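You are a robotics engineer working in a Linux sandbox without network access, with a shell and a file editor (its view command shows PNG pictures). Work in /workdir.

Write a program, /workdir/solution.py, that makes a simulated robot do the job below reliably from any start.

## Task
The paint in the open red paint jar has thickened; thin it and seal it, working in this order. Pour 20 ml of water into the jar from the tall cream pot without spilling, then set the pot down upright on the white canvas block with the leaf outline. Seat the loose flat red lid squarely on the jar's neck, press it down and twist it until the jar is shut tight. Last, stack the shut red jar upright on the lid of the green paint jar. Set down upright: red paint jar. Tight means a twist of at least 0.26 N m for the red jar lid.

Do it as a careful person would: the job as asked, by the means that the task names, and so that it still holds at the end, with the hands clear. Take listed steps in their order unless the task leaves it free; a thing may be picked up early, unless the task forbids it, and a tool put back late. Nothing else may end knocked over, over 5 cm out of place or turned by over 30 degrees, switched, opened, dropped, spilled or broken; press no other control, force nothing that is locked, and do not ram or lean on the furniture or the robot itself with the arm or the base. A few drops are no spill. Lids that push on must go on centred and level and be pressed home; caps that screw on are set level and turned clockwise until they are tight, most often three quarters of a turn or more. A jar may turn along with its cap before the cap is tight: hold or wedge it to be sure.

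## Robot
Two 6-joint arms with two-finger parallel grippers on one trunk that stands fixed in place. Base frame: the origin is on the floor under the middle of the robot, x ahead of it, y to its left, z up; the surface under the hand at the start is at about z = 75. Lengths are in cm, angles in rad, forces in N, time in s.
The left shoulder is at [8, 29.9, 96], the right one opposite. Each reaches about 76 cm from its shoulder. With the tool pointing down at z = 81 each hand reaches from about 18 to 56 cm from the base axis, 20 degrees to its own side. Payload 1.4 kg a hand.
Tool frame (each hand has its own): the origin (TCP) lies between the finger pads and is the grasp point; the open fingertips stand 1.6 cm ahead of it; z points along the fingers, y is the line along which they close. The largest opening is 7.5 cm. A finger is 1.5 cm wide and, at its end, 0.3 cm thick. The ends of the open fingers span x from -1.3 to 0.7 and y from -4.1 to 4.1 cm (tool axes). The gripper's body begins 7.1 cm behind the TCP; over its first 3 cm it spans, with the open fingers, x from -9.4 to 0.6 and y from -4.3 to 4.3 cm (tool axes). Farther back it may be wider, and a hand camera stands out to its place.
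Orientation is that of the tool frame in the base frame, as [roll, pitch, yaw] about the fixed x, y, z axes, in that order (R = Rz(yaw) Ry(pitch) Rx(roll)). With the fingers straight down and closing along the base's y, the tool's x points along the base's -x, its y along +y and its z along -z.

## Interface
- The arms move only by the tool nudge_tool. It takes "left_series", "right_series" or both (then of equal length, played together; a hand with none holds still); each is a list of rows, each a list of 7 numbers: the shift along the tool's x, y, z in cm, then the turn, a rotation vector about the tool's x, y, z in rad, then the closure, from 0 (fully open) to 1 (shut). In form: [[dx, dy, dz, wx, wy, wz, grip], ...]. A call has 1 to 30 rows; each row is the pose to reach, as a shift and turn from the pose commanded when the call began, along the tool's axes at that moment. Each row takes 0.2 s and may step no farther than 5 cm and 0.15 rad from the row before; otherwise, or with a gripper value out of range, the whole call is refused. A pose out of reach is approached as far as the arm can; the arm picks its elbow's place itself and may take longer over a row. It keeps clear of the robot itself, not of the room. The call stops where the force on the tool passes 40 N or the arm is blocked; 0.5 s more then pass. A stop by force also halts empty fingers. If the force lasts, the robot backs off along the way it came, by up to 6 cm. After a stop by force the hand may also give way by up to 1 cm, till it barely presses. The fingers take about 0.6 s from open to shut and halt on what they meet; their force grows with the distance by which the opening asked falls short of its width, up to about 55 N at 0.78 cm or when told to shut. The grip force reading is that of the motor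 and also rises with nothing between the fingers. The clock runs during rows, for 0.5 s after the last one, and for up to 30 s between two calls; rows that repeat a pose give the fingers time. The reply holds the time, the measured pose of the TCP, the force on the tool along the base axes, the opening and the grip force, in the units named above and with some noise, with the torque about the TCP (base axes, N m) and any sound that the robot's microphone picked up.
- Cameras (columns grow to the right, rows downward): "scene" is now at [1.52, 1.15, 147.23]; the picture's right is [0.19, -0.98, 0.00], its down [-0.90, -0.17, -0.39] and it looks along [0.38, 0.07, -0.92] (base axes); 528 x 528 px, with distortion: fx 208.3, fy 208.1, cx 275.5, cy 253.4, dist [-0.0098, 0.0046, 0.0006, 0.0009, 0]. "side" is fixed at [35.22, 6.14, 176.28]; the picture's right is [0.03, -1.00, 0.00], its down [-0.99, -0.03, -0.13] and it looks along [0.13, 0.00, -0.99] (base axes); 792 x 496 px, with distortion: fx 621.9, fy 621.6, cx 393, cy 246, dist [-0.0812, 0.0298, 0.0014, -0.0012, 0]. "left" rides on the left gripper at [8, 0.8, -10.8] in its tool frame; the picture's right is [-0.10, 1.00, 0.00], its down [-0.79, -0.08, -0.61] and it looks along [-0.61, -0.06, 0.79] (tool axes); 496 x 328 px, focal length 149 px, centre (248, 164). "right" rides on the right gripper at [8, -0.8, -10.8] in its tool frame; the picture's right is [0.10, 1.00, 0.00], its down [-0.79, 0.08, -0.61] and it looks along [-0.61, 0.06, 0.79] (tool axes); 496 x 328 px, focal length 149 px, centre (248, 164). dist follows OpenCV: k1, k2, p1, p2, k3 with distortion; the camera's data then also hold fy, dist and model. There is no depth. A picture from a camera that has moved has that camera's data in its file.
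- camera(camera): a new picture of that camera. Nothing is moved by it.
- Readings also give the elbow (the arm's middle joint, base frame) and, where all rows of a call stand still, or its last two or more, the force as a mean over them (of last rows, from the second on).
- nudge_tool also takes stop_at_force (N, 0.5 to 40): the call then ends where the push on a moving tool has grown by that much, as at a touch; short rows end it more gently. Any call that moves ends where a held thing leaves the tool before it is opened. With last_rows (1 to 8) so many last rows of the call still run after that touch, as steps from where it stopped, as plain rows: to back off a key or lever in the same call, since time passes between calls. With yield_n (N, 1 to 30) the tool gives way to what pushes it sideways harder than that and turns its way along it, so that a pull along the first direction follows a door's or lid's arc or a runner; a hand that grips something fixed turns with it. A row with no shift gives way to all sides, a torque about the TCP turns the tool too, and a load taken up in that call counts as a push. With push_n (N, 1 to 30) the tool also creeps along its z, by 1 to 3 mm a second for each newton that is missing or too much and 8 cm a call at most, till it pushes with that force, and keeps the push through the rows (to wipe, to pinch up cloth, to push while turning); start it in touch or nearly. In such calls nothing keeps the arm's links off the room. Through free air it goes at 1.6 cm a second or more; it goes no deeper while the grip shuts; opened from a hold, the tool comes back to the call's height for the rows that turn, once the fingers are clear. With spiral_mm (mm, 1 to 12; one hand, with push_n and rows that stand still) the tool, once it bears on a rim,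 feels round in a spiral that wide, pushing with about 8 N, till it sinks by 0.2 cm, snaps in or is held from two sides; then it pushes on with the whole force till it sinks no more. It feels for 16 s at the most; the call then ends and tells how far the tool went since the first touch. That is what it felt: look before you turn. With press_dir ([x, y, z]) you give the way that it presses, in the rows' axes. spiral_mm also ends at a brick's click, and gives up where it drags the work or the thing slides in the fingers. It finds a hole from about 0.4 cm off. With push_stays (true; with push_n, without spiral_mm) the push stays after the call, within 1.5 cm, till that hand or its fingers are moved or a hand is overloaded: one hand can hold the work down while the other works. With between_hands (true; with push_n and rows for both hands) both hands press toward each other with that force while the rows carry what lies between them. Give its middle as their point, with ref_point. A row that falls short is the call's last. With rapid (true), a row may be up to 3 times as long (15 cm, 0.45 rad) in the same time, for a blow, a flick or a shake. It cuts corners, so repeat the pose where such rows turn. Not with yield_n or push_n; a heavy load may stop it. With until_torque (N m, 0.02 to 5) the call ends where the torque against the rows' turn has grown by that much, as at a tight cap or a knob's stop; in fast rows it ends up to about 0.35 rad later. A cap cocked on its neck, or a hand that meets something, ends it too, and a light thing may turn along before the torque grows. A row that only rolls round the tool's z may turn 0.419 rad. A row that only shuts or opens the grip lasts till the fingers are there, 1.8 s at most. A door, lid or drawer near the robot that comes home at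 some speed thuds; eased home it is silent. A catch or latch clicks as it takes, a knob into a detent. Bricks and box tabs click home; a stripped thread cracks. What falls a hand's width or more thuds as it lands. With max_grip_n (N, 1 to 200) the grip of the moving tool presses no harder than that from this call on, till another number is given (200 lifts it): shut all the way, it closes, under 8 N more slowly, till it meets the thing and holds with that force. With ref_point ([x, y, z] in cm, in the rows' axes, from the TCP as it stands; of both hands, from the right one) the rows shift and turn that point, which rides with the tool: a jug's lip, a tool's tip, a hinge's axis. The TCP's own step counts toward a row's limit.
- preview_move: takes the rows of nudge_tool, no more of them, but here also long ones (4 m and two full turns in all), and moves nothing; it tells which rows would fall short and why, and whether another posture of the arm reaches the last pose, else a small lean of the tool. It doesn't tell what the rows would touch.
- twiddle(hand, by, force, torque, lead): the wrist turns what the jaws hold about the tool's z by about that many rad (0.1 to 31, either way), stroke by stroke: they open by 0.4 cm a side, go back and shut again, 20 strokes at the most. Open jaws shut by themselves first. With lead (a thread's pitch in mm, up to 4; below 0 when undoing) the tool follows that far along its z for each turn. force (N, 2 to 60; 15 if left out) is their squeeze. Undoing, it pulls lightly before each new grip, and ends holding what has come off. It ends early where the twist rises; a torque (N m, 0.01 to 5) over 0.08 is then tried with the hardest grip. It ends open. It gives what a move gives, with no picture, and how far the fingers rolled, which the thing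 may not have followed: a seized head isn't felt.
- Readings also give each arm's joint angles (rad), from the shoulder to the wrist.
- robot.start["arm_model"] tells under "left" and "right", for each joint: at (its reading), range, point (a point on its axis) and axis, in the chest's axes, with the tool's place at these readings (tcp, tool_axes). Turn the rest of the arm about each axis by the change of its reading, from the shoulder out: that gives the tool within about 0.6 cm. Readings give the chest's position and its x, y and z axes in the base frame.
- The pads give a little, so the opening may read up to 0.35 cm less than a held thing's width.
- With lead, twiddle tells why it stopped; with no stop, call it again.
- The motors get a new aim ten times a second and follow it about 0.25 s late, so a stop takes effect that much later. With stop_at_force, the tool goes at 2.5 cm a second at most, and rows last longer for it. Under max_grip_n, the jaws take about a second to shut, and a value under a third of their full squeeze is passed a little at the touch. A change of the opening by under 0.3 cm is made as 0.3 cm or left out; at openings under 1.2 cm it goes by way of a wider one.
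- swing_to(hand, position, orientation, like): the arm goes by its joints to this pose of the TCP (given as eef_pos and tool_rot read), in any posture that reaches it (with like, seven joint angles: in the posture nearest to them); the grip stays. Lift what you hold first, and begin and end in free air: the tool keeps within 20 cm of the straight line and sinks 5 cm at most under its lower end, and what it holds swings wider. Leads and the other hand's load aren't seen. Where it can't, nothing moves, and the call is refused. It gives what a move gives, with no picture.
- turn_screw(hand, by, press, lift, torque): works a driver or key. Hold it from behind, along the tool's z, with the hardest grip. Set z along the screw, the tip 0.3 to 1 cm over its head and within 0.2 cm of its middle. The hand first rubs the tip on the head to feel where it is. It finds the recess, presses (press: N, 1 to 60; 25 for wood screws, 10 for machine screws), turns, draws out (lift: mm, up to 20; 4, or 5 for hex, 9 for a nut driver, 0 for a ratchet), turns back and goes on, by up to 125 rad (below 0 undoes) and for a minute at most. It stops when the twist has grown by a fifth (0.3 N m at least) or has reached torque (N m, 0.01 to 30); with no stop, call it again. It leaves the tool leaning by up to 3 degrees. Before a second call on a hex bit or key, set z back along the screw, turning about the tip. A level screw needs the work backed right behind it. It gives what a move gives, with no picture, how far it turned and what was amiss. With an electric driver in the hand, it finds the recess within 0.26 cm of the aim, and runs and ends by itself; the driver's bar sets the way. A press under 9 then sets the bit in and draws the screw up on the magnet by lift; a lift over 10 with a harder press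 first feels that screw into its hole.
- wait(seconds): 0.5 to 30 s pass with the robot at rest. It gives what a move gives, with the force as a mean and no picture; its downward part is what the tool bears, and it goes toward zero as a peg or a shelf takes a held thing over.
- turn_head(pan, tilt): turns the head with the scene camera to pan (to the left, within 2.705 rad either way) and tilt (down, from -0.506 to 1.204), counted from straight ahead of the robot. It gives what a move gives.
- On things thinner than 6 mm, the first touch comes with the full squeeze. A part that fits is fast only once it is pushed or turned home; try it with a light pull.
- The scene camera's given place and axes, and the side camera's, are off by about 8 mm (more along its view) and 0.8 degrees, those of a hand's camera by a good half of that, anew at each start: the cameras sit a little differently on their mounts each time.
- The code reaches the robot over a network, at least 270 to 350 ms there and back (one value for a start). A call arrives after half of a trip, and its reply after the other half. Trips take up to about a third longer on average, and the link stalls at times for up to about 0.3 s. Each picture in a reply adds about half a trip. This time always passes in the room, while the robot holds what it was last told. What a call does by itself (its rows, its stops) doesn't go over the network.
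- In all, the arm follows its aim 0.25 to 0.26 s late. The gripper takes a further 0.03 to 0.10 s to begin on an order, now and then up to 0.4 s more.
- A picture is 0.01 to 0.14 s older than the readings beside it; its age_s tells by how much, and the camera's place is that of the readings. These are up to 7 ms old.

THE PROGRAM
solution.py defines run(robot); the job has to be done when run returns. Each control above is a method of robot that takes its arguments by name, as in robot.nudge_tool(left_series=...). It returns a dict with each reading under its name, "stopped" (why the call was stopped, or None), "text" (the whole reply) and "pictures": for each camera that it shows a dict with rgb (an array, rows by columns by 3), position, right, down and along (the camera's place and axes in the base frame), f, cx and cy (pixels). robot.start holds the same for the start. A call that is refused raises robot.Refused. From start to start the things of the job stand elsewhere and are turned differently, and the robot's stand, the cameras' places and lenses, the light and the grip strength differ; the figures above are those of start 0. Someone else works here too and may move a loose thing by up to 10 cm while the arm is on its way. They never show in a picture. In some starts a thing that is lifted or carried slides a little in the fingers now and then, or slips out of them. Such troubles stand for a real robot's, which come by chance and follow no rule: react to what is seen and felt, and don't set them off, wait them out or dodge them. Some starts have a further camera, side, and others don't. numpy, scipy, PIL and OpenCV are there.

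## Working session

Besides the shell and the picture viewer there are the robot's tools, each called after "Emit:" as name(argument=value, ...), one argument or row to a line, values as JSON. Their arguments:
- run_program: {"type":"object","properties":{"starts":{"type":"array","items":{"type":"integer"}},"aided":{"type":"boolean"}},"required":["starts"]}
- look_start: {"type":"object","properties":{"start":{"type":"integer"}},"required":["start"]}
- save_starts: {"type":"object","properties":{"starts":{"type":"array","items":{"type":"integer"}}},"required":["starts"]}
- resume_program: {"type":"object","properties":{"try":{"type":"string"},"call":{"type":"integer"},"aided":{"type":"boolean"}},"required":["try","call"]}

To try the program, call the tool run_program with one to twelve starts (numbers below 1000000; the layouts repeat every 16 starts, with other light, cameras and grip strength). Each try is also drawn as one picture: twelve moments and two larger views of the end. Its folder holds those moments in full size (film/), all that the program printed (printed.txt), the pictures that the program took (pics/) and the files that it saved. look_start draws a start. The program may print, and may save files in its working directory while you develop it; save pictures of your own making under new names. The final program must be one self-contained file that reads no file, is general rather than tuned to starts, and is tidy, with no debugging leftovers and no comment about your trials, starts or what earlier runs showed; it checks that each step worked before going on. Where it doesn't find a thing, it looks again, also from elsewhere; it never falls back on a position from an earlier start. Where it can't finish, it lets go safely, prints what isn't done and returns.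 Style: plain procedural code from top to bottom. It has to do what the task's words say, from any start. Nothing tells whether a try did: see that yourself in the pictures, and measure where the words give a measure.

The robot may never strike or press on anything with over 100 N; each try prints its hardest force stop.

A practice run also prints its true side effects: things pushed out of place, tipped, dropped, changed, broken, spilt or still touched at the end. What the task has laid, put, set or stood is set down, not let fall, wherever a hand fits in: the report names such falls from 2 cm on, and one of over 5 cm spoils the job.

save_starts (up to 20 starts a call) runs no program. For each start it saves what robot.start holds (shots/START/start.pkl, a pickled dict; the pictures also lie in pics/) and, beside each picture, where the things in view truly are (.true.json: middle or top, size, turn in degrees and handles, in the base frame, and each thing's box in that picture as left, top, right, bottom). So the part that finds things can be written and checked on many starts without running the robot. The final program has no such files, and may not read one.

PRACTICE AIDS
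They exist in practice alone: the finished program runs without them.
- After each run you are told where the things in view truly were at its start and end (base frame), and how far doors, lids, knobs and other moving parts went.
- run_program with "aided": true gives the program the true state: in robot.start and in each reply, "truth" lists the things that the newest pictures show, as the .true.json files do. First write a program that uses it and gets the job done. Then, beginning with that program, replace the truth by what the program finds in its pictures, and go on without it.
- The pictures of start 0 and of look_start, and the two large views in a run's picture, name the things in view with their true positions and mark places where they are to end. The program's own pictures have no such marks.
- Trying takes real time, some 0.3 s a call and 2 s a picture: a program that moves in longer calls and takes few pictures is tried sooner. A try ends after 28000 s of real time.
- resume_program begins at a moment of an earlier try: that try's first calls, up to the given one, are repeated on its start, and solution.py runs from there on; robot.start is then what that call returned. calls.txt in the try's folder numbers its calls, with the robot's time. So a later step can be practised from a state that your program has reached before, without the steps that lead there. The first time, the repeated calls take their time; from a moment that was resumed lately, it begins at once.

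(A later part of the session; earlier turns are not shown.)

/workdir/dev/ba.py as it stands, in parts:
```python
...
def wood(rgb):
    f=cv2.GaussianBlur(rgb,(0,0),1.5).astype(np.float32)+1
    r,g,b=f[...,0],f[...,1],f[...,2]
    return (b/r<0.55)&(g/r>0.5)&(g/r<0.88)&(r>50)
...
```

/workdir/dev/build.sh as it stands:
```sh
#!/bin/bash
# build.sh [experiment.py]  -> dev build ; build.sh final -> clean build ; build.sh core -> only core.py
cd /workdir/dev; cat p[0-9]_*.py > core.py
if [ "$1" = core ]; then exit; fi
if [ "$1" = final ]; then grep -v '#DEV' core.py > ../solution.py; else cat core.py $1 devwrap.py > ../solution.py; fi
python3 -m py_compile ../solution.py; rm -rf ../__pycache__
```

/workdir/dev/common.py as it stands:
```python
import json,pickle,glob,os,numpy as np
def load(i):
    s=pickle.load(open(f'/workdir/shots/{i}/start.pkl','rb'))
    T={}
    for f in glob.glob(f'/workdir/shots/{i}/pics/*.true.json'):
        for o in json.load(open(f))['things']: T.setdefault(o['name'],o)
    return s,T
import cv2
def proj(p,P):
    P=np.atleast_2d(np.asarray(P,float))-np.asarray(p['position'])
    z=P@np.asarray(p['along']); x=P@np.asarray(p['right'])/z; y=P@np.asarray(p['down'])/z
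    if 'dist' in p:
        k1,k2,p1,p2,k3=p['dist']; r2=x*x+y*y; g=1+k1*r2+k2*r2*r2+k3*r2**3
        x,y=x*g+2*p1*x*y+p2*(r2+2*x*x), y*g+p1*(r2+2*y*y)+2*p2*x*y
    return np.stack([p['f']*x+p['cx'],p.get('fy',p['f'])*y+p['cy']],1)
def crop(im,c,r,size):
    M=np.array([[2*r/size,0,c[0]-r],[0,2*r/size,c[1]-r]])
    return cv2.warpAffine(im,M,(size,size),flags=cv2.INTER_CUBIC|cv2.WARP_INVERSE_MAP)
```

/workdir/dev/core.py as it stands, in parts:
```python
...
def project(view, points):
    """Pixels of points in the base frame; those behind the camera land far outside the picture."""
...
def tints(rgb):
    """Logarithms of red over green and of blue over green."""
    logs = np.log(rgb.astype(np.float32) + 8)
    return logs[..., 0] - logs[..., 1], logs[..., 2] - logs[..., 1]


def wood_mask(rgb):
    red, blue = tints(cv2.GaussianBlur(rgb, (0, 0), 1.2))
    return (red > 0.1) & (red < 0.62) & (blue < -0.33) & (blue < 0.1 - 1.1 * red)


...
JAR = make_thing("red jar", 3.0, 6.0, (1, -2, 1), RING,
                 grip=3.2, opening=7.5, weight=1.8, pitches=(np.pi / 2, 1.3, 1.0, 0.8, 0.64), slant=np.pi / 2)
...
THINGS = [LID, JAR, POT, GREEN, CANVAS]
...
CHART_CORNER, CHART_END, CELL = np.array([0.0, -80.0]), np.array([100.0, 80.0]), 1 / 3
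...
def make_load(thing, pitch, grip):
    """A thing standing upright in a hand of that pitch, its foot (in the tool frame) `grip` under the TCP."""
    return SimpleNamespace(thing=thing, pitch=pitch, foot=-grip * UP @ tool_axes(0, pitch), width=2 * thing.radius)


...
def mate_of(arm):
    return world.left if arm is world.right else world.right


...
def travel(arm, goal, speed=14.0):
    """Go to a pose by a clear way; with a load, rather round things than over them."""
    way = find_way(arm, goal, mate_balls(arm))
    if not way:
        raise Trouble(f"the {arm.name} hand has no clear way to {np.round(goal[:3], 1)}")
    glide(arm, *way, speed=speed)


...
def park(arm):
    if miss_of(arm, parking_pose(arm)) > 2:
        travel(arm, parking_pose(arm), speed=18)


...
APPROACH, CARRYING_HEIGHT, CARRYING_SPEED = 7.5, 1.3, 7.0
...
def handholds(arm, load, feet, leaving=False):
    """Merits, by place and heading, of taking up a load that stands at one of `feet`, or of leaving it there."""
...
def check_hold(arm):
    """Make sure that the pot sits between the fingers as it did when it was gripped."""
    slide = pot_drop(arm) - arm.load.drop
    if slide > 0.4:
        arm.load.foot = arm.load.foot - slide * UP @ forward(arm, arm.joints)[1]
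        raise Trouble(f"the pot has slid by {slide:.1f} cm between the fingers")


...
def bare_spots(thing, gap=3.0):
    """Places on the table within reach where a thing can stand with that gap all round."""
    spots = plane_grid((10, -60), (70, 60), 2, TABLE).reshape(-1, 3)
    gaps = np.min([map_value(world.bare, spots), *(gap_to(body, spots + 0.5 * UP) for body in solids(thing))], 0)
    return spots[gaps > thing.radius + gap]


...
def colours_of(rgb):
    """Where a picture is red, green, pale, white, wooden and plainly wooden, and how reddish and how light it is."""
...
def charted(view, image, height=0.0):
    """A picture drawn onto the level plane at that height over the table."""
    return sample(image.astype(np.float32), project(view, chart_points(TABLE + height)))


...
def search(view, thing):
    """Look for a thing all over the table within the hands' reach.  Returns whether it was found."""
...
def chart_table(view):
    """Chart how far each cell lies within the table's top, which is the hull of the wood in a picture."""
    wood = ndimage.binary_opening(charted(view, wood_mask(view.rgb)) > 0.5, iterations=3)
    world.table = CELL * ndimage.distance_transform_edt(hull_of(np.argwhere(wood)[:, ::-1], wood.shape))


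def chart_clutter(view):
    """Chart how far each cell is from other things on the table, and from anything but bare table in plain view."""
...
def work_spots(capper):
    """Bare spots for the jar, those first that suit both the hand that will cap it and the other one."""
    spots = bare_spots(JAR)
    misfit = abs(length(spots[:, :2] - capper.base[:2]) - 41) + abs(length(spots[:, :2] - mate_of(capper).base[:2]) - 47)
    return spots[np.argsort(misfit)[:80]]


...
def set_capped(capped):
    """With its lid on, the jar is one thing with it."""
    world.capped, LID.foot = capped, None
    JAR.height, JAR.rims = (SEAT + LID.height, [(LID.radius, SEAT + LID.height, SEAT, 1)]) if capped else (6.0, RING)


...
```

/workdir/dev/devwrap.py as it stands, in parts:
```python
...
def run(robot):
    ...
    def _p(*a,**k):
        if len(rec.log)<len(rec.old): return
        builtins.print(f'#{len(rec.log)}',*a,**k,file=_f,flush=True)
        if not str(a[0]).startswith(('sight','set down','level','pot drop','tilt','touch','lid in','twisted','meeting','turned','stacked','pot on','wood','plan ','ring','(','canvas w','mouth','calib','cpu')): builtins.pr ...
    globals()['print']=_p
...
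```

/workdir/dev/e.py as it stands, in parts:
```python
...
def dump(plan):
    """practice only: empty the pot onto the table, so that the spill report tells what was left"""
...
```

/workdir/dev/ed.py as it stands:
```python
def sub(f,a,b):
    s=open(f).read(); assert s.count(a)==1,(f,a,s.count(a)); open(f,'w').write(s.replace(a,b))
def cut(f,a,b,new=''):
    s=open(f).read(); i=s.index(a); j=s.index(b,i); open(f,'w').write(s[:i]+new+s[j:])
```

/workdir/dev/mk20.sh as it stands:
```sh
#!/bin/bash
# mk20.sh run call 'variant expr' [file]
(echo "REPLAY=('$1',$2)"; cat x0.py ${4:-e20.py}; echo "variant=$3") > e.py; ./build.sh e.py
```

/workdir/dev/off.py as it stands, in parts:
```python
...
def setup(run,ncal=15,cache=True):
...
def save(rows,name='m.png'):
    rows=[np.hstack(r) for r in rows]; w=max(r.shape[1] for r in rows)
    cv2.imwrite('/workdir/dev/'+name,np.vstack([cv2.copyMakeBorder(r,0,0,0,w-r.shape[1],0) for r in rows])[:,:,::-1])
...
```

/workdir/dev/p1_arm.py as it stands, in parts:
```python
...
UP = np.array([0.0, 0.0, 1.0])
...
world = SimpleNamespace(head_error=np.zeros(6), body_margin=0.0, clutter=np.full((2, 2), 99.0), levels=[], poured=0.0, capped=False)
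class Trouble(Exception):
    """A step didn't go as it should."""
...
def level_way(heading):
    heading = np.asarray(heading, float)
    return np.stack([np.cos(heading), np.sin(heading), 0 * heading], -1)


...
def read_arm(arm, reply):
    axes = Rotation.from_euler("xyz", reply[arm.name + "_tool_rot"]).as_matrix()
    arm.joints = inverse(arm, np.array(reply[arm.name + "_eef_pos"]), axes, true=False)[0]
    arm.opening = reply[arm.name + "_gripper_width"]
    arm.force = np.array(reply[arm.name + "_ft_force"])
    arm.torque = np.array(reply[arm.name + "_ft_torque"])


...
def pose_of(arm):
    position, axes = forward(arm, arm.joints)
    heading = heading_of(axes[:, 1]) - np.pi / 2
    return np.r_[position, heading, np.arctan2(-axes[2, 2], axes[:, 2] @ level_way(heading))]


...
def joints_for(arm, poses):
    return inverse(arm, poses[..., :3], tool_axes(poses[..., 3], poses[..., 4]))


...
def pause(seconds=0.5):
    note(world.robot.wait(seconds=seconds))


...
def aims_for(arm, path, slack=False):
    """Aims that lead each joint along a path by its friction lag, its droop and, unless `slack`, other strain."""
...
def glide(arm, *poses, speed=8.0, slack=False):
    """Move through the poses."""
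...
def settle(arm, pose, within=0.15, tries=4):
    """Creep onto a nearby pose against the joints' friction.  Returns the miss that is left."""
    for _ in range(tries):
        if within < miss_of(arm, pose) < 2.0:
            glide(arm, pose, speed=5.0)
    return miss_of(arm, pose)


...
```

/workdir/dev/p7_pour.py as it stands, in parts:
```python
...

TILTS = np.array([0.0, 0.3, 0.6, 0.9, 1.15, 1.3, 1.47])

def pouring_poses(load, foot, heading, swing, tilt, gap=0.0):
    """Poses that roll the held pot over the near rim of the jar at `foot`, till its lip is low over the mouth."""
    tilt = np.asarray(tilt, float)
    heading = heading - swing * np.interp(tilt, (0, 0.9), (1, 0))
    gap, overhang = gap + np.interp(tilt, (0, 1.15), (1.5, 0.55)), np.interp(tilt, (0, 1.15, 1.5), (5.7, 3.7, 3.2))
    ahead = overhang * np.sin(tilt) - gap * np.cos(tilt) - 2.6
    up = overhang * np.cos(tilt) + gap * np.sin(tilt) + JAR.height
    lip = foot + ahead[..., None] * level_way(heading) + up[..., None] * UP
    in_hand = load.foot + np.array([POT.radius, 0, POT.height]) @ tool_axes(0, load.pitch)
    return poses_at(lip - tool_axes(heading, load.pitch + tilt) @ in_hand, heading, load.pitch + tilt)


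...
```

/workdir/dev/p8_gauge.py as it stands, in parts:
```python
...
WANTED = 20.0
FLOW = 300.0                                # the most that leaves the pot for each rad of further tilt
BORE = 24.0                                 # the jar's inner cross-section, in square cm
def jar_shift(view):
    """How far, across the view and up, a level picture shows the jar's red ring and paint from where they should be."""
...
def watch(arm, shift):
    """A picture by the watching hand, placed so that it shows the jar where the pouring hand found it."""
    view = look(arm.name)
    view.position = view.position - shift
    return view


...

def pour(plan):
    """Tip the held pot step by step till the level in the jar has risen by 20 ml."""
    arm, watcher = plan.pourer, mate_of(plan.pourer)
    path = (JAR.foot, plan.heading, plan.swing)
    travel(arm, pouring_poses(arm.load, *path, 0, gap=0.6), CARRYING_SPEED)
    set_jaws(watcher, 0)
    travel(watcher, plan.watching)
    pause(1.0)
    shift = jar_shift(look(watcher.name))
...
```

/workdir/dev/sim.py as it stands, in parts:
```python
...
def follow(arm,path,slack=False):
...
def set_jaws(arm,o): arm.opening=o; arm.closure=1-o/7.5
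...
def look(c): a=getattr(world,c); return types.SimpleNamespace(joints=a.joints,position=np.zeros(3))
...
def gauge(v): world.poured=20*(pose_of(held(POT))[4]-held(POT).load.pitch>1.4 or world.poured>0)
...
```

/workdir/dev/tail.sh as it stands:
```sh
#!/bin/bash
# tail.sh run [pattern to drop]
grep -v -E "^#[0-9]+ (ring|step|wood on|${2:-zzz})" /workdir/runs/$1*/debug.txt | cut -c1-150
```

Emit:
resume_program(
  try="047_start203",
  call=109,
  aided=true,
)

```text
start 203: the program ran to its end; ended at 329 s after 44 calls; force stops 0; side effects: brush pot is still touched; picture: runs/055_start203/film.png
truly, at the start (base frame, cm): brush pot middle [41.6, 1.4, 80.0], turned -5.0 degrees; red paint jar middle [45.4, 32.7, 78.0], turned -100.0 degrees; leaf canvas block middle [40.0, -12.0, 75.8], turned -172.0 degrees; green paint jar middle [58.0, 19.4, 78.0], turned -45.0 degrees; red jar lid middle [37.0, 27.4, 75.7], turned -180.0 degrees; juice cup middle [68.6, -21.0, 79.9], turned 180.0 degrees; water bottle middle [78.2, -30.6, 89.4], turned 158.0 degrees; green jar lid middle [58.0, 19.4, 80.6], turned -45.0 degrees; green bottle cap middle [78.2, -30.6, 103.3], turned 158.0 degrees; bottle side tripod leg middle [77.2, -48.8, 76.3], turned to -0.0 degrees (shut 0.0, open 72.0)
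truly, at the end (base frame, cm): brush pot middle [38.6, 2.1, 81.6], turned 59.0 degrees; red paint jar middle [33.5, 8.4, 78.0], turned 0.0 degrees; leaf canvas block middle [40.0, -12.0, 75.8], turned -172.0 degrees; green paint jar middle [58.0, 19.4, 78.0], turned -45.0 degrees; red jar lid middle [37.0, 27.4, 75.7], turned -180.0 degrees; green jar lid middle [58.0, 19.4, 80.6], turned -45.0 degrees; yellow jar lid middle [68.0, 18.2, 80.6], turned -36.0 degrees; yellow paint jar middle [68.0, 18.2, 78.0], turned -36.0 degrees; juice cup middle [68.6, -21.0, 79.9], turned 180.0 degrees; sponge middle [58.0, 57.0, 76.6]; blue round brush middle [77.5, 42.0, 75.5], turned -175.0 degrees
truly, parts that move: bottle side tripod leg turns from 0 (shut) to 72 (open) degrees: -0 at the start, -0 to -0 on the way, -0 at the end
#115 [0.15 0.14 0.13 0.14 0.13]
#118 1.205 1.207 g 0.14 0.4 t 1.204 -0.24 -0.10 0.68 gap -0.04 jar [33.5  8.4] 0
#121 1.225 1.226 g 0.12 0.4 t 1.222 -0.26 -0.10 0.67 gap 0.01 jar [33.5  8.4] 0
#124 1.245 1.245 g 0.15 -0.1 t 1.239 -0.24 -0.19 0.67 gap 0.03 jar [33.5  8.4] 0
#127 1.265 1.264 g 0.15 -0.1 t 1.257 -0.19 -0.14 0.57 gap -0.05 jar [33.5  8.4] 0
#130 1.285 1.283 g 0.16 0.9 t 1.274 -0.22 -0.14 0.57 gap -0.01 jar [33.5  8.4] 0
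#133 1.305 1.302 g 0.15 5.8 t 1.292 -0.17 -0.09 0.57 gap 0.01 jar [33.5  8.4] 0
#136 1.325 1.328 g 0.15 10.7 t 1.326 -0.19 -0.18 0.47 gap -0.01 jar [33.5  8.4] 0
#139 1.340 1.341 g 0.15 14.2 t 1.326 -0.16 -0.04 0.47 gap -0.02 jar [33.5  8.4] 0
#142 1.350 1.349 g 0.15 15.1 t 1.344 -0.15 -0.13 0.37 gap -0.09 jar [33.5  8.4] 0
#145 1.355 1.358 g 0.15 18.4 t 1.344 -0.15 -0.13 0.47 gap 0.01 jar [33.5  8.4] 0
#148 1.360 1.360 g 0.19 18.8 t 1.344 -0.01 -0.16 0.47 gap -0.02 jar [33.5  8.4] 0
#151 1.365 1.362 g 0.15 19.1 t 1.344 -0.06 -0.08 0.47 gap -0.01 jar [33.5  8.4] 0
#153 poured 19.6 ml
```

```bash
cd /workdir/dev; ./mk20.sh 047_start211 114 'openloop(0.05,0.021,0)'
```

```text
(no output)
```

Emit:
resume_program(
  try="047_start211",
  call=114,
  aided=true,
)

```text
start 211: the program ran to its end; ended at 346 s after 49 calls; force stops 0; side effects: brush pot is still touched; picture: runs/056_start211/film.png
truly, at the start (base frame, cm): brush pot middle [40.4, 2.7, 80.0], turned -126.0 degrees; red paint jar middle [38.9, 24.0, 78.0], turned 12.0 degrees; leaf canvas block middle [40.0, -16.9, 75.8], turned -168.0 degrees; green paint jar middle [59.6, 7.0, 78.0], turned -45.0 degrees; red jar lid middle [38.6, 15.0, 75.7], turned -180.0 degrees; juice cup middle [63.6, -16.0, 79.9], turned 180.0 degrees; water bottle middle [73.2, -25.6, 89.4], turned 158.0 degrees; green bottle cap middle [73.2, -25.6, 103.3], turned 158.0 degrees; bottle side tripod leg middle [72.2, -43.8, 76.3], turned to -0.0 degrees (shut 0.0, open 72.0); camera swivel middle [75.1, -47.0, 92.4], turned to -0.0 degrees (shut -90.0, open 90.0); stick camera middle [75.1, -47.1, 83.7], turned 158.0 degrees; camera head middle [75.1, -47.0, 94.7], turned to -0.0 degrees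 (shut -30.0, open 30.0); green jar lid middle [59.6, 7.0, 80.6], turned -45.0 degrees; back tripod leg middle [74.1, -51.2, 76.3], turned to -0.0 degrees (shut 0.0, open 72.0); table easel middle [64.8, -64.3, 95.8], turned 144.0 degrees; framed basket painting middle [60.7, -64.2, 101.9], turned 144.0 degrees
truly, at the end (base frame, cm): brush pot middle [35.2, 2.2, 81.6], turned -49.0 degrees; red paint jar middle [31.3, 9.7, 78.0], turned 5.0 degrees; leaf canvas block middle [40.0, -16.9, 75.8], turned -168.0 degrees; green paint jar middle [59.6, 7.0, 78.0], turned -45.0 degrees; red jar lid middle [38.6, 15.0, 75.7], turned -180.0 degrees; green jar lid middle [59.6, 7.0, 80.6], turned -45.0 degrees; juice cup middle [63.6, -16.0, 79.9], turned 180.0 degrees; yellow jar lid middle [69.6, 5.8, 80.6], turned -36.0 degrees; yellow paint jar middle [69.6, 5.8, 78.0], turned -36.0 degrees; sponge middle [53.0, 62.0, 76.6]; blue round brush middle [72.5, 47.0, 75.5], turned -175.0 degrees; flower canvas block middle [79.0, 28.0, 75.8], turned -87.0 degrees; red round brush middle [72.3, 51.1, 75.5], turned -175.0 degrees
truly, parts that move: bottle side tripod leg turns from 0 (shut) to 72 (open) degrees: -0 at the start, -0 to -0 on the way, -0 at the end; camera swivel turns from -90 (shut) to 90 (open) degrees: -0 at the start, -0 to -0 on the way, -0 at the end; camera head turns from -30 (shut) to 30 (open) degrees: -0 at the start, -0 to -0 on the way, -0 at the end; back tripod leg turns from 0 (shut) to 72 (open) degrees: -0 at the start, -0 to -0 on the way, -0 at the end
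#122 [ 0.36  0.08 -0.29 -0.34 -0.33]
#125 1.205 1.206 g -0.24 -0.3 t 1.204 0.33 -0.01 0.88 gap -0.06 jar [31.3  9.6] 0
#128 1.225 1.223 g -0.27 -0.2 t 1.204 0.26 -0.07 0.88 gap -0.03 jar [31.3  9.6] 0
#131 1.245 1.240 g -0.28 0.1 t 1.222 0.23 -0.07 0.87 gap 0.03 jar [31.3  9.6] 0
#134 1.265 1.259 g -0.29 -0.1 t 1.257 0.23 -0.15 0.67 gap -0.09 jar [31.3  9.6] 0
#137 1.285 1.280 g -0.30 -0.2 t 1.274 0.28 -0.08 0.67 gap -0.06 jar [31.3  9.6] 0
#140 1.305 1.306 g -0.26 12.5 t 1.292 0.24 -0.08 0.67 gap -0.01 jar [31.3  9.7] 0
#143 1.315 1.313 g -0.27 14.8 t 1.309 0.20 -0.08 0.57 gap -0.05 jar [31.3  9.7] 0
#146 1.325 1.327 g -0.29 15.1 t 1.309 0.20 -0.08 0.57 gap -0.05 jar [31.3  9.7] 0
#149 1.330 1.326 g -0.30 15.2 t 1.309 0.20 -0.08 0.57 gap -0.05 jar [31.3  9.7] 0
#152 1.335 1.338 g -0.29 17.0 t 1.326 0.31 -0.10 0.57 gap -0.04 jar [31.3  9.7] 0
#155 1.340 1.338 g -0.28 18.6 t 1.326 0.31 -0.10 0.57 gap -0.04 jar [31.3  9.7] 0
#158 1.345 1.338 g -0.29 18.5 t 1.326 0.37 -0.17 0.57 gap -0.05 jar [31.3  9.7] 0
#161 1.350 1.351 g -0.27 20.6 t 1.344 0.33 -0.17 0.47 gap -0.10 jar [31.3  9.7] 0
#163 poured 21.1 ml
```

```bash
cd /workdir/dev; python3 - <<'EOF'
from ed import *
sub('p7_pour.py','TILTS = np.array([0.0, 0.3, 0.6, 0.9, 1.15, 1.3, 1.47])','''TILTS = np.array([0.0, 0.3, 0.6, 0.9, 1.1, 1.3, 1.47])
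MOUTH = 2.1                                 # the outer radius of the jar's rim''')
sub('p7_pour.py','''    """Poses that roll the held pot over the near rim of the jar at `foot`, till its lip is low over the mouth."""''',
'''    """Poses that tip the held pot over the jar at `foot`, till its wall is `gap` off the near rim and its lip mid-mouth."""''')
sub('p7_pour.py','gap + np.interp(tilt, (0, 1.15), (1.5, 0.55)), np.interp(tilt, (0, 1.15, 1.5), (5.7, 3.7, 3.2))','gap + np.interp(tilt, (0, 1.1), (1.4, 0)), np.interp(tilt, (0, 1.1), (5.7, 2.15))')
sub('p7_pour.py','gap * np.cos(tilt) - 2.6','gap * np.cos(tilt) - MOUTH')
s=open('p8_gauge.py').read()
s=s[:s.index('def pour(plan):')]+'''def rest_on_rim(arm, plan):
    """Lower the tilted pot till its wall lies lightly on the jar's rim.  Returns the gap that is then reckoned.

    Weak flow runs back along the pot's wall; the rim leads it into the jar.
    """
    path, gap = (JAR.foot, plan.heading, plan.swing), 0.6
    glide(arm, pouring_poses(arm.load, *path, 1.1, gap), speed=4)
    settle(arm, pouring_poses(arm.load, *path, 1.1, gap), tries=2)
    for tilt in np.linspace(1.11, 1.17, 6):
        glide(arm, pouring_poses(arm.load, *path, tilt, gap - 0.35), speed=6, slack=True)
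        tilt = pose_of(arm)[4] - arm.load.pitch
        off = pose_of(arm) - pouring_poses(arm.load, *path, tilt)
        gap = off[:3] @ (np.sin(tilt) * UP - np.cos(tilt) * level_way(plan.heading))
        print(f"gap {gap:.2f}", end=" ")  #DEV
    return gap


def pour(plan):
    """Tip the held pot step by step till the level in the jar has risen by 20 ml."""
    arm, watcher = plan.pourer, mate_of(plan.pourer)
    path = (JAR.foot, plan.heading, plan.swing)
    travel(arm, pouring_poses(arm.load, *path, 0, gap=1.2), CARRYING_SPEED)
    set_jaws(watcher, 0)
    travel(watcher, plan.watching)
    pause(1.0)
    shift = jar_shift(look(watcher.name))
    check_hold(arm)
    try:
        glide(arm, *pouring_poses(arm.load, *path, TILTS[1:5], gap=1.2), speed=10)
        pause()
        gauge(watch(watcher, shift))
        poses = pouring_poses(arm.load, *path, np.arange(1.18, 1.65, 0.005), rest_on_rim(arm, plan) - 0.05)
        joints, room = joints_for(arm, poses)
        aims, n = aims_for(arm, joints[room > 0], slack=True), 0
        while world.poured < WANTED - 1.2:
            n += int(np.clip((WANTED - world.poured) / (0.005 * FLOW), 1, 4))
            if n >= len(aims):
                raise Trouble("no more water comes from the pot")
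            follow(arm, aims[n:n + 1])
            pause(2.5)
            print(f"tilt {1.18 + 0.005 * n:.3f} is {pose_of(arm)[4] - arm.load.pitch:.3f}", end=" ")  #DEV
            gauge(watch(watcher, shift))
    finally:
        if arm.load:
            tilts = TILTS[TILTS < pose_of(arm)[4] - arm.load.pitch - 0.05][::-1]
            glide(arm, *pouring_poses(arm.load, *path, np.r_[tilts, 0], gap=1.2), speed=12)
    gauge(watch(watcher, shift))
    print(f"poured {world.poured:.0f} ml")
    park(watcher)
'''
s=s.replace("FLOW = 300.0 ","FLOW = 500.0 ")
open('p8_gauge.py','w').write(s)
sub('devwrap.py',"('sight',","('gap','sight',")
EOF
./build.sh core; ./tail.sh 047_start207 | head -30; cat sim.py; cat fake.py
```

```text
#47 calibration: 91 pairs of pictures agree within 0.52 px
#54 sight leaf canvas [ 45.77 -21.91  75.  ] moved [ 0.1  -0.24  0.  ] score 0.94
#54 canvas wood 0.00 blank 1.00 marks 681 round 0.16
#58 sight red jar [47.81 38.31 75.  ] moved [0.14 0.98 0.  ] score 0.54
#58 plan right p0.55 [38  4 75] False h 2.27 sw 0.8 side 2.97 bare -0.17
#58 no hand can bring the red jar to [38  4 75]
#65 sight leaf canvas [ 45.79 -21.97  75.  ] moved [ 0.12 -0.3   0.  ] score 0.94
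#65 canvas wood 0.00 blank 1.00 marks 230 round 0.09
#69 sight red jar [47.77 38.33 75.  ] moved [0.1 1.  0. ] score 0.49
#69 plan right p0.55 [38  4 75] False h 2.27 sw 0.4 side 2.97 bare -0.14
#69 no hand can bring the red jar to [38  4 75]
#76 sight leaf canvas [ 45.75 -21.97  75.  ] moved [ 0.08 -0.3   0.  ] score 0.92
#76 canvas wood 0.00 blank 1.00 marks 863 round 0.23
#80 sight red jar [47.79 38.29 75.  ] moved [0.12 0.96 0.  ] score 0.51
#80 plan right p0.55 [38  4 75] False h 2.27 sw 0.4 side 2.97 bare -0.14
#80 no hand can bring the red jar to [38  4 75]
#87 sight leaf canvas [ 45.75 -21.87  75.  ] moved [ 0.08 -0.2   0.  ] score 0.94
#87 canvas wood 0.00 blank 1.00 marks 17 round 0.00
#91 sight red jar [47.77 38.33 75.  ] moved [0.1 1.  0. ] score 0.53
#91 plan right p0.55 [38  4 75] False h 2.27 sw 0.4 side 2.97 bare -0.12
#91 no hand can bring the red jar to [38  4 75]
#98 sight leaf canvas [ 45.77 -21.89  75.  ] moved [ 0.1  -0.22  0.  ] score 0.94
#98 canvas wood 0.00 blank 1.00 marks 419 round 0.10
#102 sight red jar [47.77 38.35 75.  ] moved [0.1  1.02 0.  ] score 0.50
#102 plan right p0.55 [38  4 75] False h 2.27 sw 0.4 side 2.97 bare -0.12
#102 no hand can bring the red jar to [38  4 75]
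#109 sight leaf canvas [ 45.75 -21.87  75.  ] moved [ 0.08 -0.2   0.  ] score 0.94
#109 canvas wood 0.00 blank 1.00 marks 138 round 0.19
#113 sight red jar [47.77 38.31 75.  ] moved [0.1  0.98 0.  ] score 0.52
#113 plan right p0.55 [38  4 75] False h 2.27 sw 0.4 side 2.97 bare -0.19
# kinematic stand-in for the robot: finds planning dead ends.  sim.py layout[:seed] ...
import sys,time,types,builtins,traceback
import core,fake
from core import *
from scipy import ndimage
np.set_printoptions(precision=1,suppress=True,linewidth=200)
OUT=[]; TRUE={}; ST=types.SimpleNamespace()
def quiet(*a,**k):
    s=' '.join(map(str,a))
    if VERB or not s.startswith(('sight','set down','level','pot shift','tilt','touch','lid in','twisted','meeting','turned','the lid is t','poured','stacked','pot on','wood','plan ')): OUT.append(s)
VERB='-v' in sys.argv
core.print=quiet
def follow(arm,path,slack=False):
    path=np.array(path); ST.rows+=len(path)
    if len(path)>2:
        g=clearance(arm_balls(arm,path,arm.opening),trunk(),mate_balls(arm)).min()
        if g<ST.worst: ST.worst=g
    arm.joints=arm.aim=path[-1]
    if arm.load:
        t=arm.load.thing; h=pose_of(arm)[3]
        if t is JAR: TRUE['yaw']+=wrapped(h-ST.h[arm.name])
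        TRUE[t.name]=at_height(carried_foot(arm),75)
    ST.h[arm.name]=pose_of(arm)[3]
def set_jaws(arm,o): arm.opening=o; arm.closure=1-o/7.5
def grip(arm,w):
    set_jaws(arm,w-.15); OUT.append(f'  grip {arm.name[0]} {w} p{pose_of(arm)[4]:.2f} at {pose_of(arm)[:2]}') if VERB else 0; ST.grips+=1; return True
def look(c): a=getattr(world,c); return types.SimpleNamespace(joints=a.joints,position=np.zeros(3))
def locate(v,t,guess,reach=2.5,yaw=0):
    if t is LID and held(LID): return guess,1
    return at_height(TRUE[t.name]+ST.rng.normal(0,.25,3),guess[2]),1-abs(yaw-TRUE['cyaw'])*(t is CANVAS)
def survey(things):
    for a in world.arms: park(a)
    for t in things: t.foot=TRUE[t.name]+ST.rng.normal(0,.3,3)*(1,1,0)
def gauge(v): world.poured=20*(pose_of(held(POT))[4]-held(POT).load.pitch>1.4 or world.poured>0)
def touch_down(arm,pose): glide(arm,pose); ST.t+=1; return carried_foot(arm)-.7*(ST.t>1)*UP
_twist=twist
def twist(c,f,h):
    glide(c,placing_pose(c.load,f,h-1.4)); ST.tw+=1; return .8*(ST.tw>1)
def wake_up(): pass
for k,f in dict(follow=follow,set_jaws=set_jaws,grip=grip,look=look,locate=locate,survey=survey,gauge=gauge,touch_down=touch_down,twist=twist,wake_up=wake_up,
    pause=lambda s=0:0,bare_side=lambda v,f:wrapped(TRUE['yaw']+ST.rng.normal(0,.12)),check_still_there=lambda *a:0,may_show_leaf=lambda *a:True,
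    jar_shift=lambda v:np.zeros(3),pot_drop=lambda a:0,find_mouth=lambda a:JAR.foot+6*UP).items(): setattr(core,k,f)
def warp(chart,R,c,d,fill):
    P=(chart_points()-c-d)@R+c
    return ndimage.map_coordinates(chart,np.moveaxis((P[...,:2]-CHART_CORNER)/CELL,-1,0),order=1,mode='nearest')
def one(n,seed):
    rng=ST.rng=np.random.default_rng(seed*16+n); OUT.clear(); ST.worst=9; ST.rows=ST.t=ST.tw=ST.grips=0
    set_capped(False); world.poured=0; world.clutter=np.full((2,2),99.); world.body_margin=0
    fake.layout(n); fake.charts(n); fake.layout(n)
    if seed:
        big=seed>=100
        d=rng.normal(0,1,3)*(1,1,0)*((2.5,4,0) if big else .9); R=about(2,rng.normal(0,.15 if big else .02)); c=np.array([40,0,0.])
        world.table,world.clutter,world.bare=[warp(ch,R,c,d,0) for ch in (world.table,world.clutter,world.bare)]
        for t in THINGS: t.foot=(t.foot-c)@R.T+c+d
        if big:
            JAR.yaw=rng.uniform(-3,3); CANVAS.yaw=rng.uniform(-3,3)
            for t in (LID,JAR,POT,CANVAS):
                for _ in range(30):
                    f=t.foot+rng.uniform(-6,6,3)*(1,1,0)*(rng.random()<.6); rim=f+outline(t.radius,t.half,t.yaw)[0]+.5*UP
                    if min(gap_to(b,rim).min() for b in solids(t))>2 and map_value(world.table,rim).min()>1.5 and map_value(world.clutter,rim).min()>1.5: t.foot=f; break
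    TRUE.update({t.name:t.foot.copy() for t in THINGS},yaw=JAR.yaw,cyaw=CANVAS.yaw); ST.h={a.name:pose_of(a)[3] for a in world.arms}
    start=' '.join(f'{t.name[-3:]}{t.foot[:2]}' for t in THINGS)
    t0=time.time()
    try: core.make_arm=lambda n,s:getattr(world,n); run(types.SimpleNamespace(Refused=ZeroDivisionError,start=0))
    except Exception: OUT.append(traceback.format_exc())
    o=[s for i,s in enumerate(OUT) if s not in OUT[:i] or VERB]
    print(f'{n}:{seed} {time.time()-t0:.0f}s grips {ST.grips} gap {ST.worst:.1f}',('\n' if VERB else ' | ').join(s[:90] if 'Trace' not in s else s for s in o),start if o!=['done'] else '',flush=True)
if __name__=='__main__':
    for a in sys.argv[1:]:
        if a[0]!='-':
            n,_,s=a.partition(':')
            for k in (range(16) if n=='a' else [int(n)]): one(k,int(s or 0))
import core,pickle,json,glob,numpy as np
from core import *
np.set_printoptions(precision=2,suppress=True,linewidth=200)
NAMES=dict(zip([t.name for t in THINGS],('red jar lid','red paint jar','brush pot','green paint jar','leaf canvas block')))
def layout(n):
    S=pickle.load(open(f'/workdir/shots/{n}/start.pkl','rb')); T={}
    for f in glob.glob(f'/workdir/shots/{n}/pics/*.true.json'):
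        d=json.load(open(f)); d=d if isinstance(d,list) else d.get('things',d)
        for o in d: T[o['name']]=o
    world.left,world.right=world.arms=[make_arm(n,S) for n in('left','right')]
    for a in world.arms: a.joints=a.aim=joints_for(a,parking_pose(a))[0]
    for t in THINGS: t.foot=at_height(T[NAMES[t.name]]['centre'],75)
    CANVAS.yaw=np.radians(T['leaf canvas block']['yaw']); JAR.yaw=np.radians(T['red paint jar']['yaw']+90)
    return S,T
import os
def charts(n):
    """table/clutter charts from a recorded run of the same layout, or a plain table"""
    import off,ds
    r=[r for r in ds.RUNS[:-1] if int(r.split('start')[1])%16==n]
    f=f'cache/chart{n}.pkl'
    if not os.path.exists(f):
        D,V,T=off.setup(r[0] if r else ds.RUNS[3 if n==13 else 6]); v=V[0]
        for a in world.arms: read_arm(a,D['log'][v.call-2]['reply'])
        for t in THINGS: t.foot=None
        chart_table(v); [search(v,t) for t in THINGS]; chart_clutter(v)
        pickle.dump((world.table,world.clutter,world.bare),open(f,'wb'))
    world.table,world.clutter,world.bare=pickle.load(open(f,'rb')); world.head_error=np.zeros(6)
```

View /workdir/runs/047_start207/film/00_0s.png

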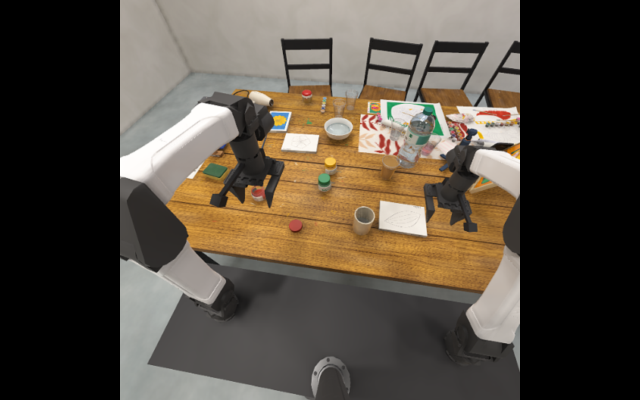

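```bash
cd /workdir/dev; cat >> fake.py <<'EOF'
def real(run):
    """state after the first survey of a recorded run"""
    import off
    set_capped(False)
    D,V,T=off.setup(run); f=f'cache/real_{run}.pkl'
    v=[v for v in V if not v.arm][1]
    for a in world.arms: read_arm(a,D['log'][v.call-2]['reply']); a.aim=a.joints
    if not os.path.exists(f):
        for t in THINGS: t.foot=None; t.doubts=[]
        chart_table(v); [search(v,t) for t in THINGS]; chart_clutter(v)
        pickle.dump((world.table,world.clutter,world.bare,[(t.foot,t.yaw) for t in THINGS]),open(f,'wb'))
    world.table,world.clutter,world.bare,P=pickle.load(open(f,'rb'))
    for t,(foot,yaw) in zip(THINGS,P): t.foot,t.yaw=foot,yaw
    JAR.yaw=np.radians(v.truth['red paint jar']['yaw']+90)
    return v
EOF
cat > t63.py <<'EOF'
from off import *
import fake,sys
v=fake.real(sys.argv[1])
im=charted(v,v.rgb).astype(np.uint8).copy()
im[world.clutter==0]=im[world.clutter==0]//2+np.uint8([120,0,0]); im[world.table==0]//=2
im=cv2.resize(im,None,fx=3,fy=3)
px=lambda p:tuple(((p[:2]-CHART_CORNER)/CELL*3).astype(int)[::-1].tolist())
for s in bare_spots(JAR): cv2.circle(im,px(s),2,(0,0,255),-1)
for s in work_spots(world.left): cv2.circle(im,px(s),3,(0,255,0),-1)
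for t in THINGS: cv2.circle(im,px(t.foot),int(t.radius*9),(255,255,255),1); print(t.name,t.foot)
save([[im[:800,200:1400][::-1,::-1]]])
for arm in world.arms:
    for p in JAR.pitches:
        L=make_load(JAR,p,JAR.grip); print(arm.name,round(p,2),handholds(arm,L,[JAR.foot]).max(),handholds(arm,L,[np.array([38,4,75.])],True).max())
EOF
python3 t63.py 047_start207
```

```text
calibration: 91 pairs of pictures agree within 0.52 px
red lid [36.42 19.73 75.  ]
red jar [47.67 37.33 75.  ]
pot [39.61 -5.81 75.  ]
green jar [56.97 11.39 75.  ]
leaf canvas [ 45.67 -21.67  75.  ]
left 1.57 -8.800054993741439 1.8151504236078604
left 1.3 -8.800054993741439 1.7238890434669787
left 1.0 -8.800054993741439 2.146077428498609
left 0.8 -8.800054993741439 2.1809840135384957
left 0.64 -8.800054993741439 1.8077844136184515
right 1.57 -8.803060473807271 2.072115000903599
right 1.3 -8.803060473807271 1.8111424131607605
right 1.0 -8.803060473807271 1.362840832424991
right 0.8 -8.803060473807271 1.5982340143463423
right 0.64 -8.803060473807271 1.5623730525113104
```

View /workdir/dev/m.png

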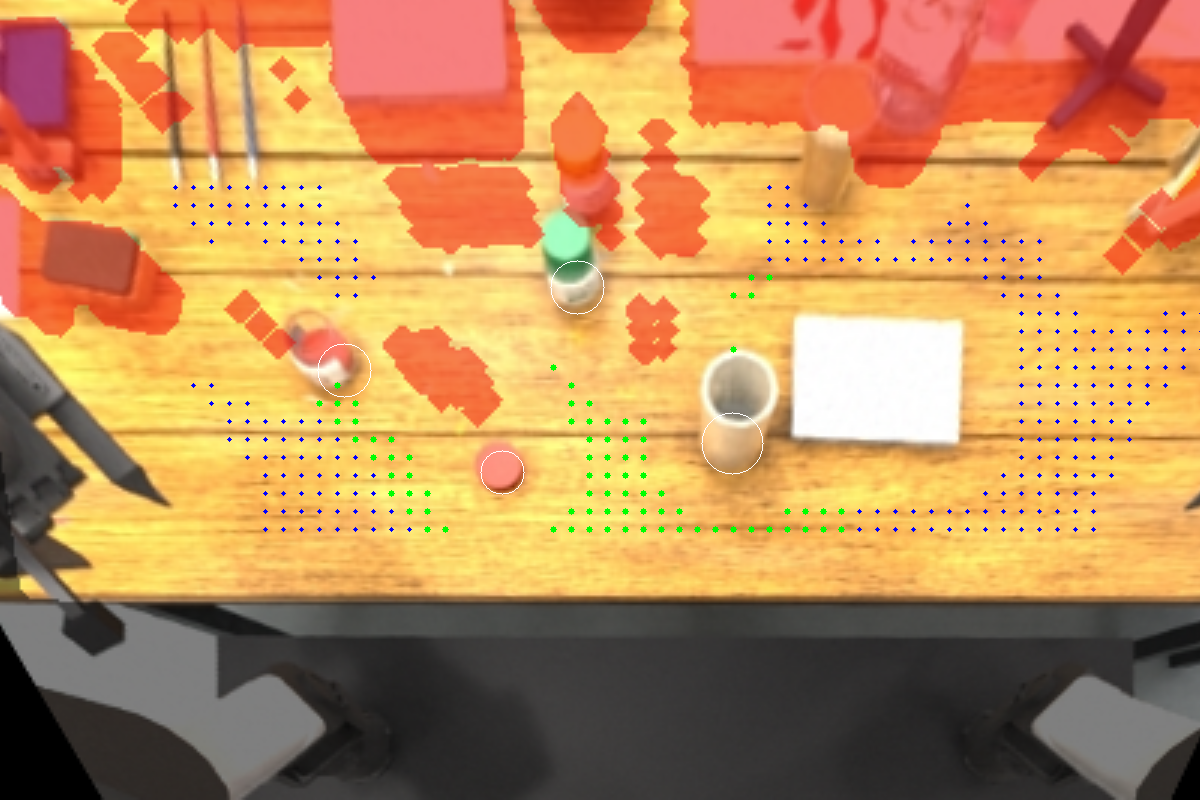

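```bash
cd /workdir/dev; cat ds.py | head -20; cat > t64.py <<'EOF'
from off import *
import fake,sys
v=fake.real('047_start207')
red,blue=tints(cv2.GaussianBlur(v.rgb,(0,0),1.2)); c=colours_of(v.rgb); light=c.light
print('median wood',np.median(v.rgb[c.wood],0),np.median(red[c.wood]),np.median(blue[c.wood]))
for p in [(47,27),(53,46),(52,3),(66,22),(64,2),(40,8),(35,-20),(45,-22),(75,26),(90,10)]:
    u=project(v,np.array([*p,75.])).astype(int); s=np.s_[u[1]-2:u[1]+3,u[0]-2:u[0]+3]
    print(p,v.rgb[s].mean((0,1)),'red %.2f blue %.2f'%(red[s].mean(),blue[s].mean()),'wood %.2f plain %.2f'%(c.wood[s].mean(),c.plain[s].mean()))
import glob
for f in sorted(glob.glob('/workdir/runs/04[0-7]*/log.pkl')+glob.glob('/workdir/runs/028*/log.pkl')):
    D=pickle.load(open(f,'rb')); o=[]
    for cam in ('scene','left','right'):
        rgb=[e['reply']['pictures'][cam]['rgb'] for e in D['log'] if e['name']=='camera' and e['kw']['camera']==cam][0]; w=wood_mask(rgb); red,blue=tints(rgb)
        o.append('%s %.2f %.2f sat%.2f'%(np.median(rgb[w],0).astype(int),np.median(red[w]),np.median(blue[w]),(rgb[w][:,0]>250).mean()))
    print(f.split('/')[3][-3:],*o,sep=' | ')
EOF
python3 t64.py | awk '!s[$1]++ || /^\(/'
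```

```text
from off import *
RUNS=['027_start96','027_start97']+[f'028_start{n}' for n in (98,99,100,101,102,103,104,105,106,107,108,110)]+['008_start13']
NAMES=dict(zip([t.name for t in THINGS],('red jar lid','red paint jar','brush pot','green paint jar','leaf canvas block')))
def tfoot(T,t): o=T[NAMES[t.name]]; return at_height(o['centre'],75)
if __name__=='__main__':
    ims=[]
    for r in RUNS:
        D,V,T=setup(r)
        if r[-3:] in('t96','t97','108','105'):
            v=V[0]; g=plane_grid((10,-62),(80,50),.2,76); ims.append(cv2.remap(v.rgb,project(v,g).astype(np.float32),None,cv2.INTER_CUBIC)[::-1,::-1])
    save([ims[:2],ims[2:]])
median wood [251. 194.  98.] 0.24116182 -0.6292434
(47, 27) [252.92 233.36 131.36] red 0.08 blue -0.55 wood 0.04 plain 0.04
(53, 46) [252.36 223.16 113.64] red 0.11 blue -0.65 wood 0.68 plain 0.68
(52, 3) [252.2  230.76 126.88] red 0.09 blue -0.57 wood 0.40 plain 0.40
(66, 22) [252.52 219.44 126.6 ] red 0.13 blue -0.52 wood 0.76 plain 0.76
(64, 2) [251.64 222.8  122.8 ] red 0.12 blue -0.57 wood 0.76 plain 0.76
(40, 8) [241.64 204.32 112.64] red 0.16 blue -0.57 wood 0.84 plain 0.84
(35, -20) [253.48 219.76 104.96] red 0.14 blue -0.70 wood 0.84 plain 0.84
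(45, -22) [254.04 254.28 254.48] red -0.00 blue 0.00 wood 0.00 plain 0.00
(75, 26) [250.8  196.72 107.8 ] red 0.23 blue -0.55 wood 1.00 plain 1.00
(90, 10) [193.   151.56 108.28] red 0.24 blue -0.35 wood 0.40 plain 0.40
100 | [192 141  76] 0.29 -0.56 sat0.00 | [191 139  74] 0.30 -0.57 sat0.00 | [222 159  83] 0.32 -0.60 sat0.07
101 | [191 139  74] 0.30 -0.57 sat0.00 | [208 153  81] 0.29 -0.59 sat0.03 | [190 142  75] 0.28 -0.59 sat0.00
102 | [156 113  57] 0.30 -0.61 sat0.00 | [211 150  73] 0.33 -0.66 sat0.03 | [152 113  58] 0.28 -0.59 sat0.00
103 | [187 138  71] 0.29 -0.60 sat0.00 | [192 132  67] 0.35 -0.63 sat0.00 | [178 130  66] 0.30 -0.62 sat0.00
104 | [183 127  63] 0.34 -0.64 sat0.00 | [198 143  70] 0.31 -0.65 sat0.00 | [216 153  75] 0.33 -0.66 sat0.03
105 | [197 141  69] 0.32 -0.65 sat0.01 | [203 144  69] 0.33 -0.67 sat0.01 | [190 137  69] 0.31 -0.62 sat0.00
106 | [164 118  60] 0.31 -0.61 sat0.00 | [176 128  63] 0.30 -0.65 sat0.00 | [169 120  59] 0.33 -0.64 sat0.00
107 | [206 154  83] 0.28 -0.56 sat0.03 | [208 156  85] 0.27 -0.57 sat0.06 | [194 150  83] 0.24 -0.55 sat0.00
108 | [172 120  60] 0.34 -0.62 sat0.00 | [162 118  60] 0.29 -0.61 sat0.00 | [172 126  66] 0.30 -0.58 sat0.00
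110 | [194 145  75] 0.28 -0.60 sat0.01 | [215 155  76] 0.31 -0.65 sat0.04 | [192 141  71] 0.30 -0.63 sat0.00
t98 | [175 131  67] 0.28 -0.60 sat0.00 | [191 139  68] 0.30 -0.66 sat0.00 | [183 134  69] 0.30 -0.62 sat0.00
t99 | [175 122  61] 0.34 -0.61 sat0.00 | [161 114  56] 0.33 -0.65 sat0.00 | [187 133  70] 0.32 -0.60 sat0.00
t97 | [195 136  71] 0.34 -0.59 sat0.00 | [217 152  79] 0.34 -0.58 sat0.05 | [204 148  81] 0.31 -0.56 sat0.03
203 | [180 132  68] 0.29 -0.60 sat0.00 | [200 139  69] 0.34 -0.64 sat0.00 | [208 148  73] 0.33 -0.64 sat0.01
205 | [175 128  64] 0.30 -0.61 sat0.00 | [211 152  79] 0.31 -0.61 sat0.04 | [144 106  58] 0.29 -0.55 sat0.00
206 | [202 150  79] 0.28 -0.59 sat0.02 | [191 137  69] 0.32 -0.63 sat0.01 | [195 147  77] 0.27 -0.60 sat0.00
207 | [251 193  98] 0.25 -0.63 sat0.52 | [188 131  63] 0.34 -0.67 sat0.00 | [185 137  68] 0.29 -0.64 sat0.00
208 | [162 125  67] 0.25 -0.56 sat0.00 | [182 134  72] 0.29 -0.57 sat0.00 | [185 138  75] 0.28 -0.56 sat0.00
209 | [177 132  70] 0.28 -0.56 sat0.00 | [166 122  65] 0.29 -0.56 sat0.00 | [154 119  65] 0.24 -0.54 sat0.00
210 | [204 151  75] 0.28 -0.64 sat0.01 | [207 153  74] 0.28 -0.67 sat0.03 | [188 143  74] 0.26 -0.62 sat0.00
211 | [124  87  42] 0.32 -0.62 sat0.00 | [179 129  65] 0.31 -0.63 sat0.00 | [154 111  57] 0.31 -0.59 sat0.00
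212 | [213 156  82] 0.30 -0.59 sat0.04 | [202 140  72] 0.35 -0.61 sat0.00 | [222 159  82] 0.32 -0.62 sat0.06
213 | [185 131  66] 0.33 -0.62 sat0.00 | [213 157  79] 0.29 -0.63 sat0.01 | [159 116  59] 0.30 -0.61 sat0.00
214 | [177 121  60] 0.36 -0.62 sat0.00 | [171 125  64] 0.30 -0.61 sat0.00 | [158 111  56] 0.33 -0.61 sat0.00
215 | [201 143  73] 0.32 -0.60 sat0.01 | [217 157  80] 0.31 -0.62 sat0.04 | [189 132  68] 0.34 -0.61 sat0.00
```

```bash
cd /workdir/dev; cat t57.py; cat mkset.py; ls cache | head -50 | tr '\n' ' '; ls ../shots | tr '\n' ' '
```

```text
from off import *
import ds
S=pickle.load(open('cache/scenes.pkl','rb'))
for r in S:
    for b in S[r]:
        v,world.arms=pickle.loads(b); world.left,world.right=world.arms
        for t in THINGS: t.foot=None
        if v.truth['red jar lid']['centre'][2]>77 or v.truth['red paint jar']['centre'][2]>79 or v.truth['red paint jar']['tilt']>20: continue
        chart_table(v); search(v,LID); search(v,GREEN); ok=search(v,JAR)
        ref=np.mean([t.foot-ds.tfoot(v.truth,t) for t in (LID,GREEN) if t.foot is not None],0)
        e=length((JAR.foot-ds.tfoot(v.truth,JAR)-ref)[:2]) if ok else 99
        if e>1: print(r[:3],r[9:],v.call,'%.1f'%e,end=' | ')
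# cache of scene views with arm states and truth: cache/scenes.pkl
from off import *
import ds,glob
f='cache/scenes.pkl'; S=pickle.load(open(f,'rb')) if os.path.exists(f) else {}
runs=ds.RUNS[:-1]+[r for r in sorted(os.listdir('../runs')) if r>='034' and os.path.exists(f'../runs/{r}/log.pkl') and r[:3] not in('039','041','043','044','045','046')]
for r in runs:
    if r in S: continue
    try: D,V,T=setup(r)
    except Exception as e: print(r,e); continue
    S[r]=[]
    for v in [v for v in V if v.camera=='scene'][(r>='034'):][:4 if r!='042_start107' and r>='034' else 1]:
        for a in world.arms: read_arm(a,D['log'][v.call-2]['reply'])
        S[r].append(pickle.dumps((v,world.arms)))
pickle.dump(S,open(f,'wb')); print(len(S),sum(map(len,S.values())))
007_start0.pkl 007_start1.pkl 007_start5.pkl 007_start6.pkl 008_start13.pkl 010_start13.pkl 012_start13.pkl 014_start13.pkl 015_start13.pkl 016_start13.pkl 019_start13.pkl 020_start13.pkl 021_start13.pkl 023_start13.pkl 026_start13.pkl 027_start96.pkl 027_start97.pkl 028_start100.pkl 028_start101.pkl 028_start102.pkl 028_start103.pkl 028_start104.pkl 028_start105.pkl 028_start106.pkl 028_start107.pkl 028_start108.pkl 028_start110.pkl 028_start98.pkl 028_start99.pkl 032_start103.pkl 032_start104.pkl 033_start103.pkl 033_start104.pkl 034_start103.pkl 035_start103.pkl 036_start100.pkl 036_start101.pkl 036_start96.pkl 036_start98.pkl 037_start96.pkl 038_start100.pkl 038_start101.pkl 038_start96.pkl 038_start97.pkl 038_start98.pkl 038_start99.pkl 039_start101.pkl 040_start102.pkl 040_start104.pkl 040_start105.pkl 0 1 10 11 12 13 14 15 16 17 18 19 2 3 4 5 6 7 8 9 
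```

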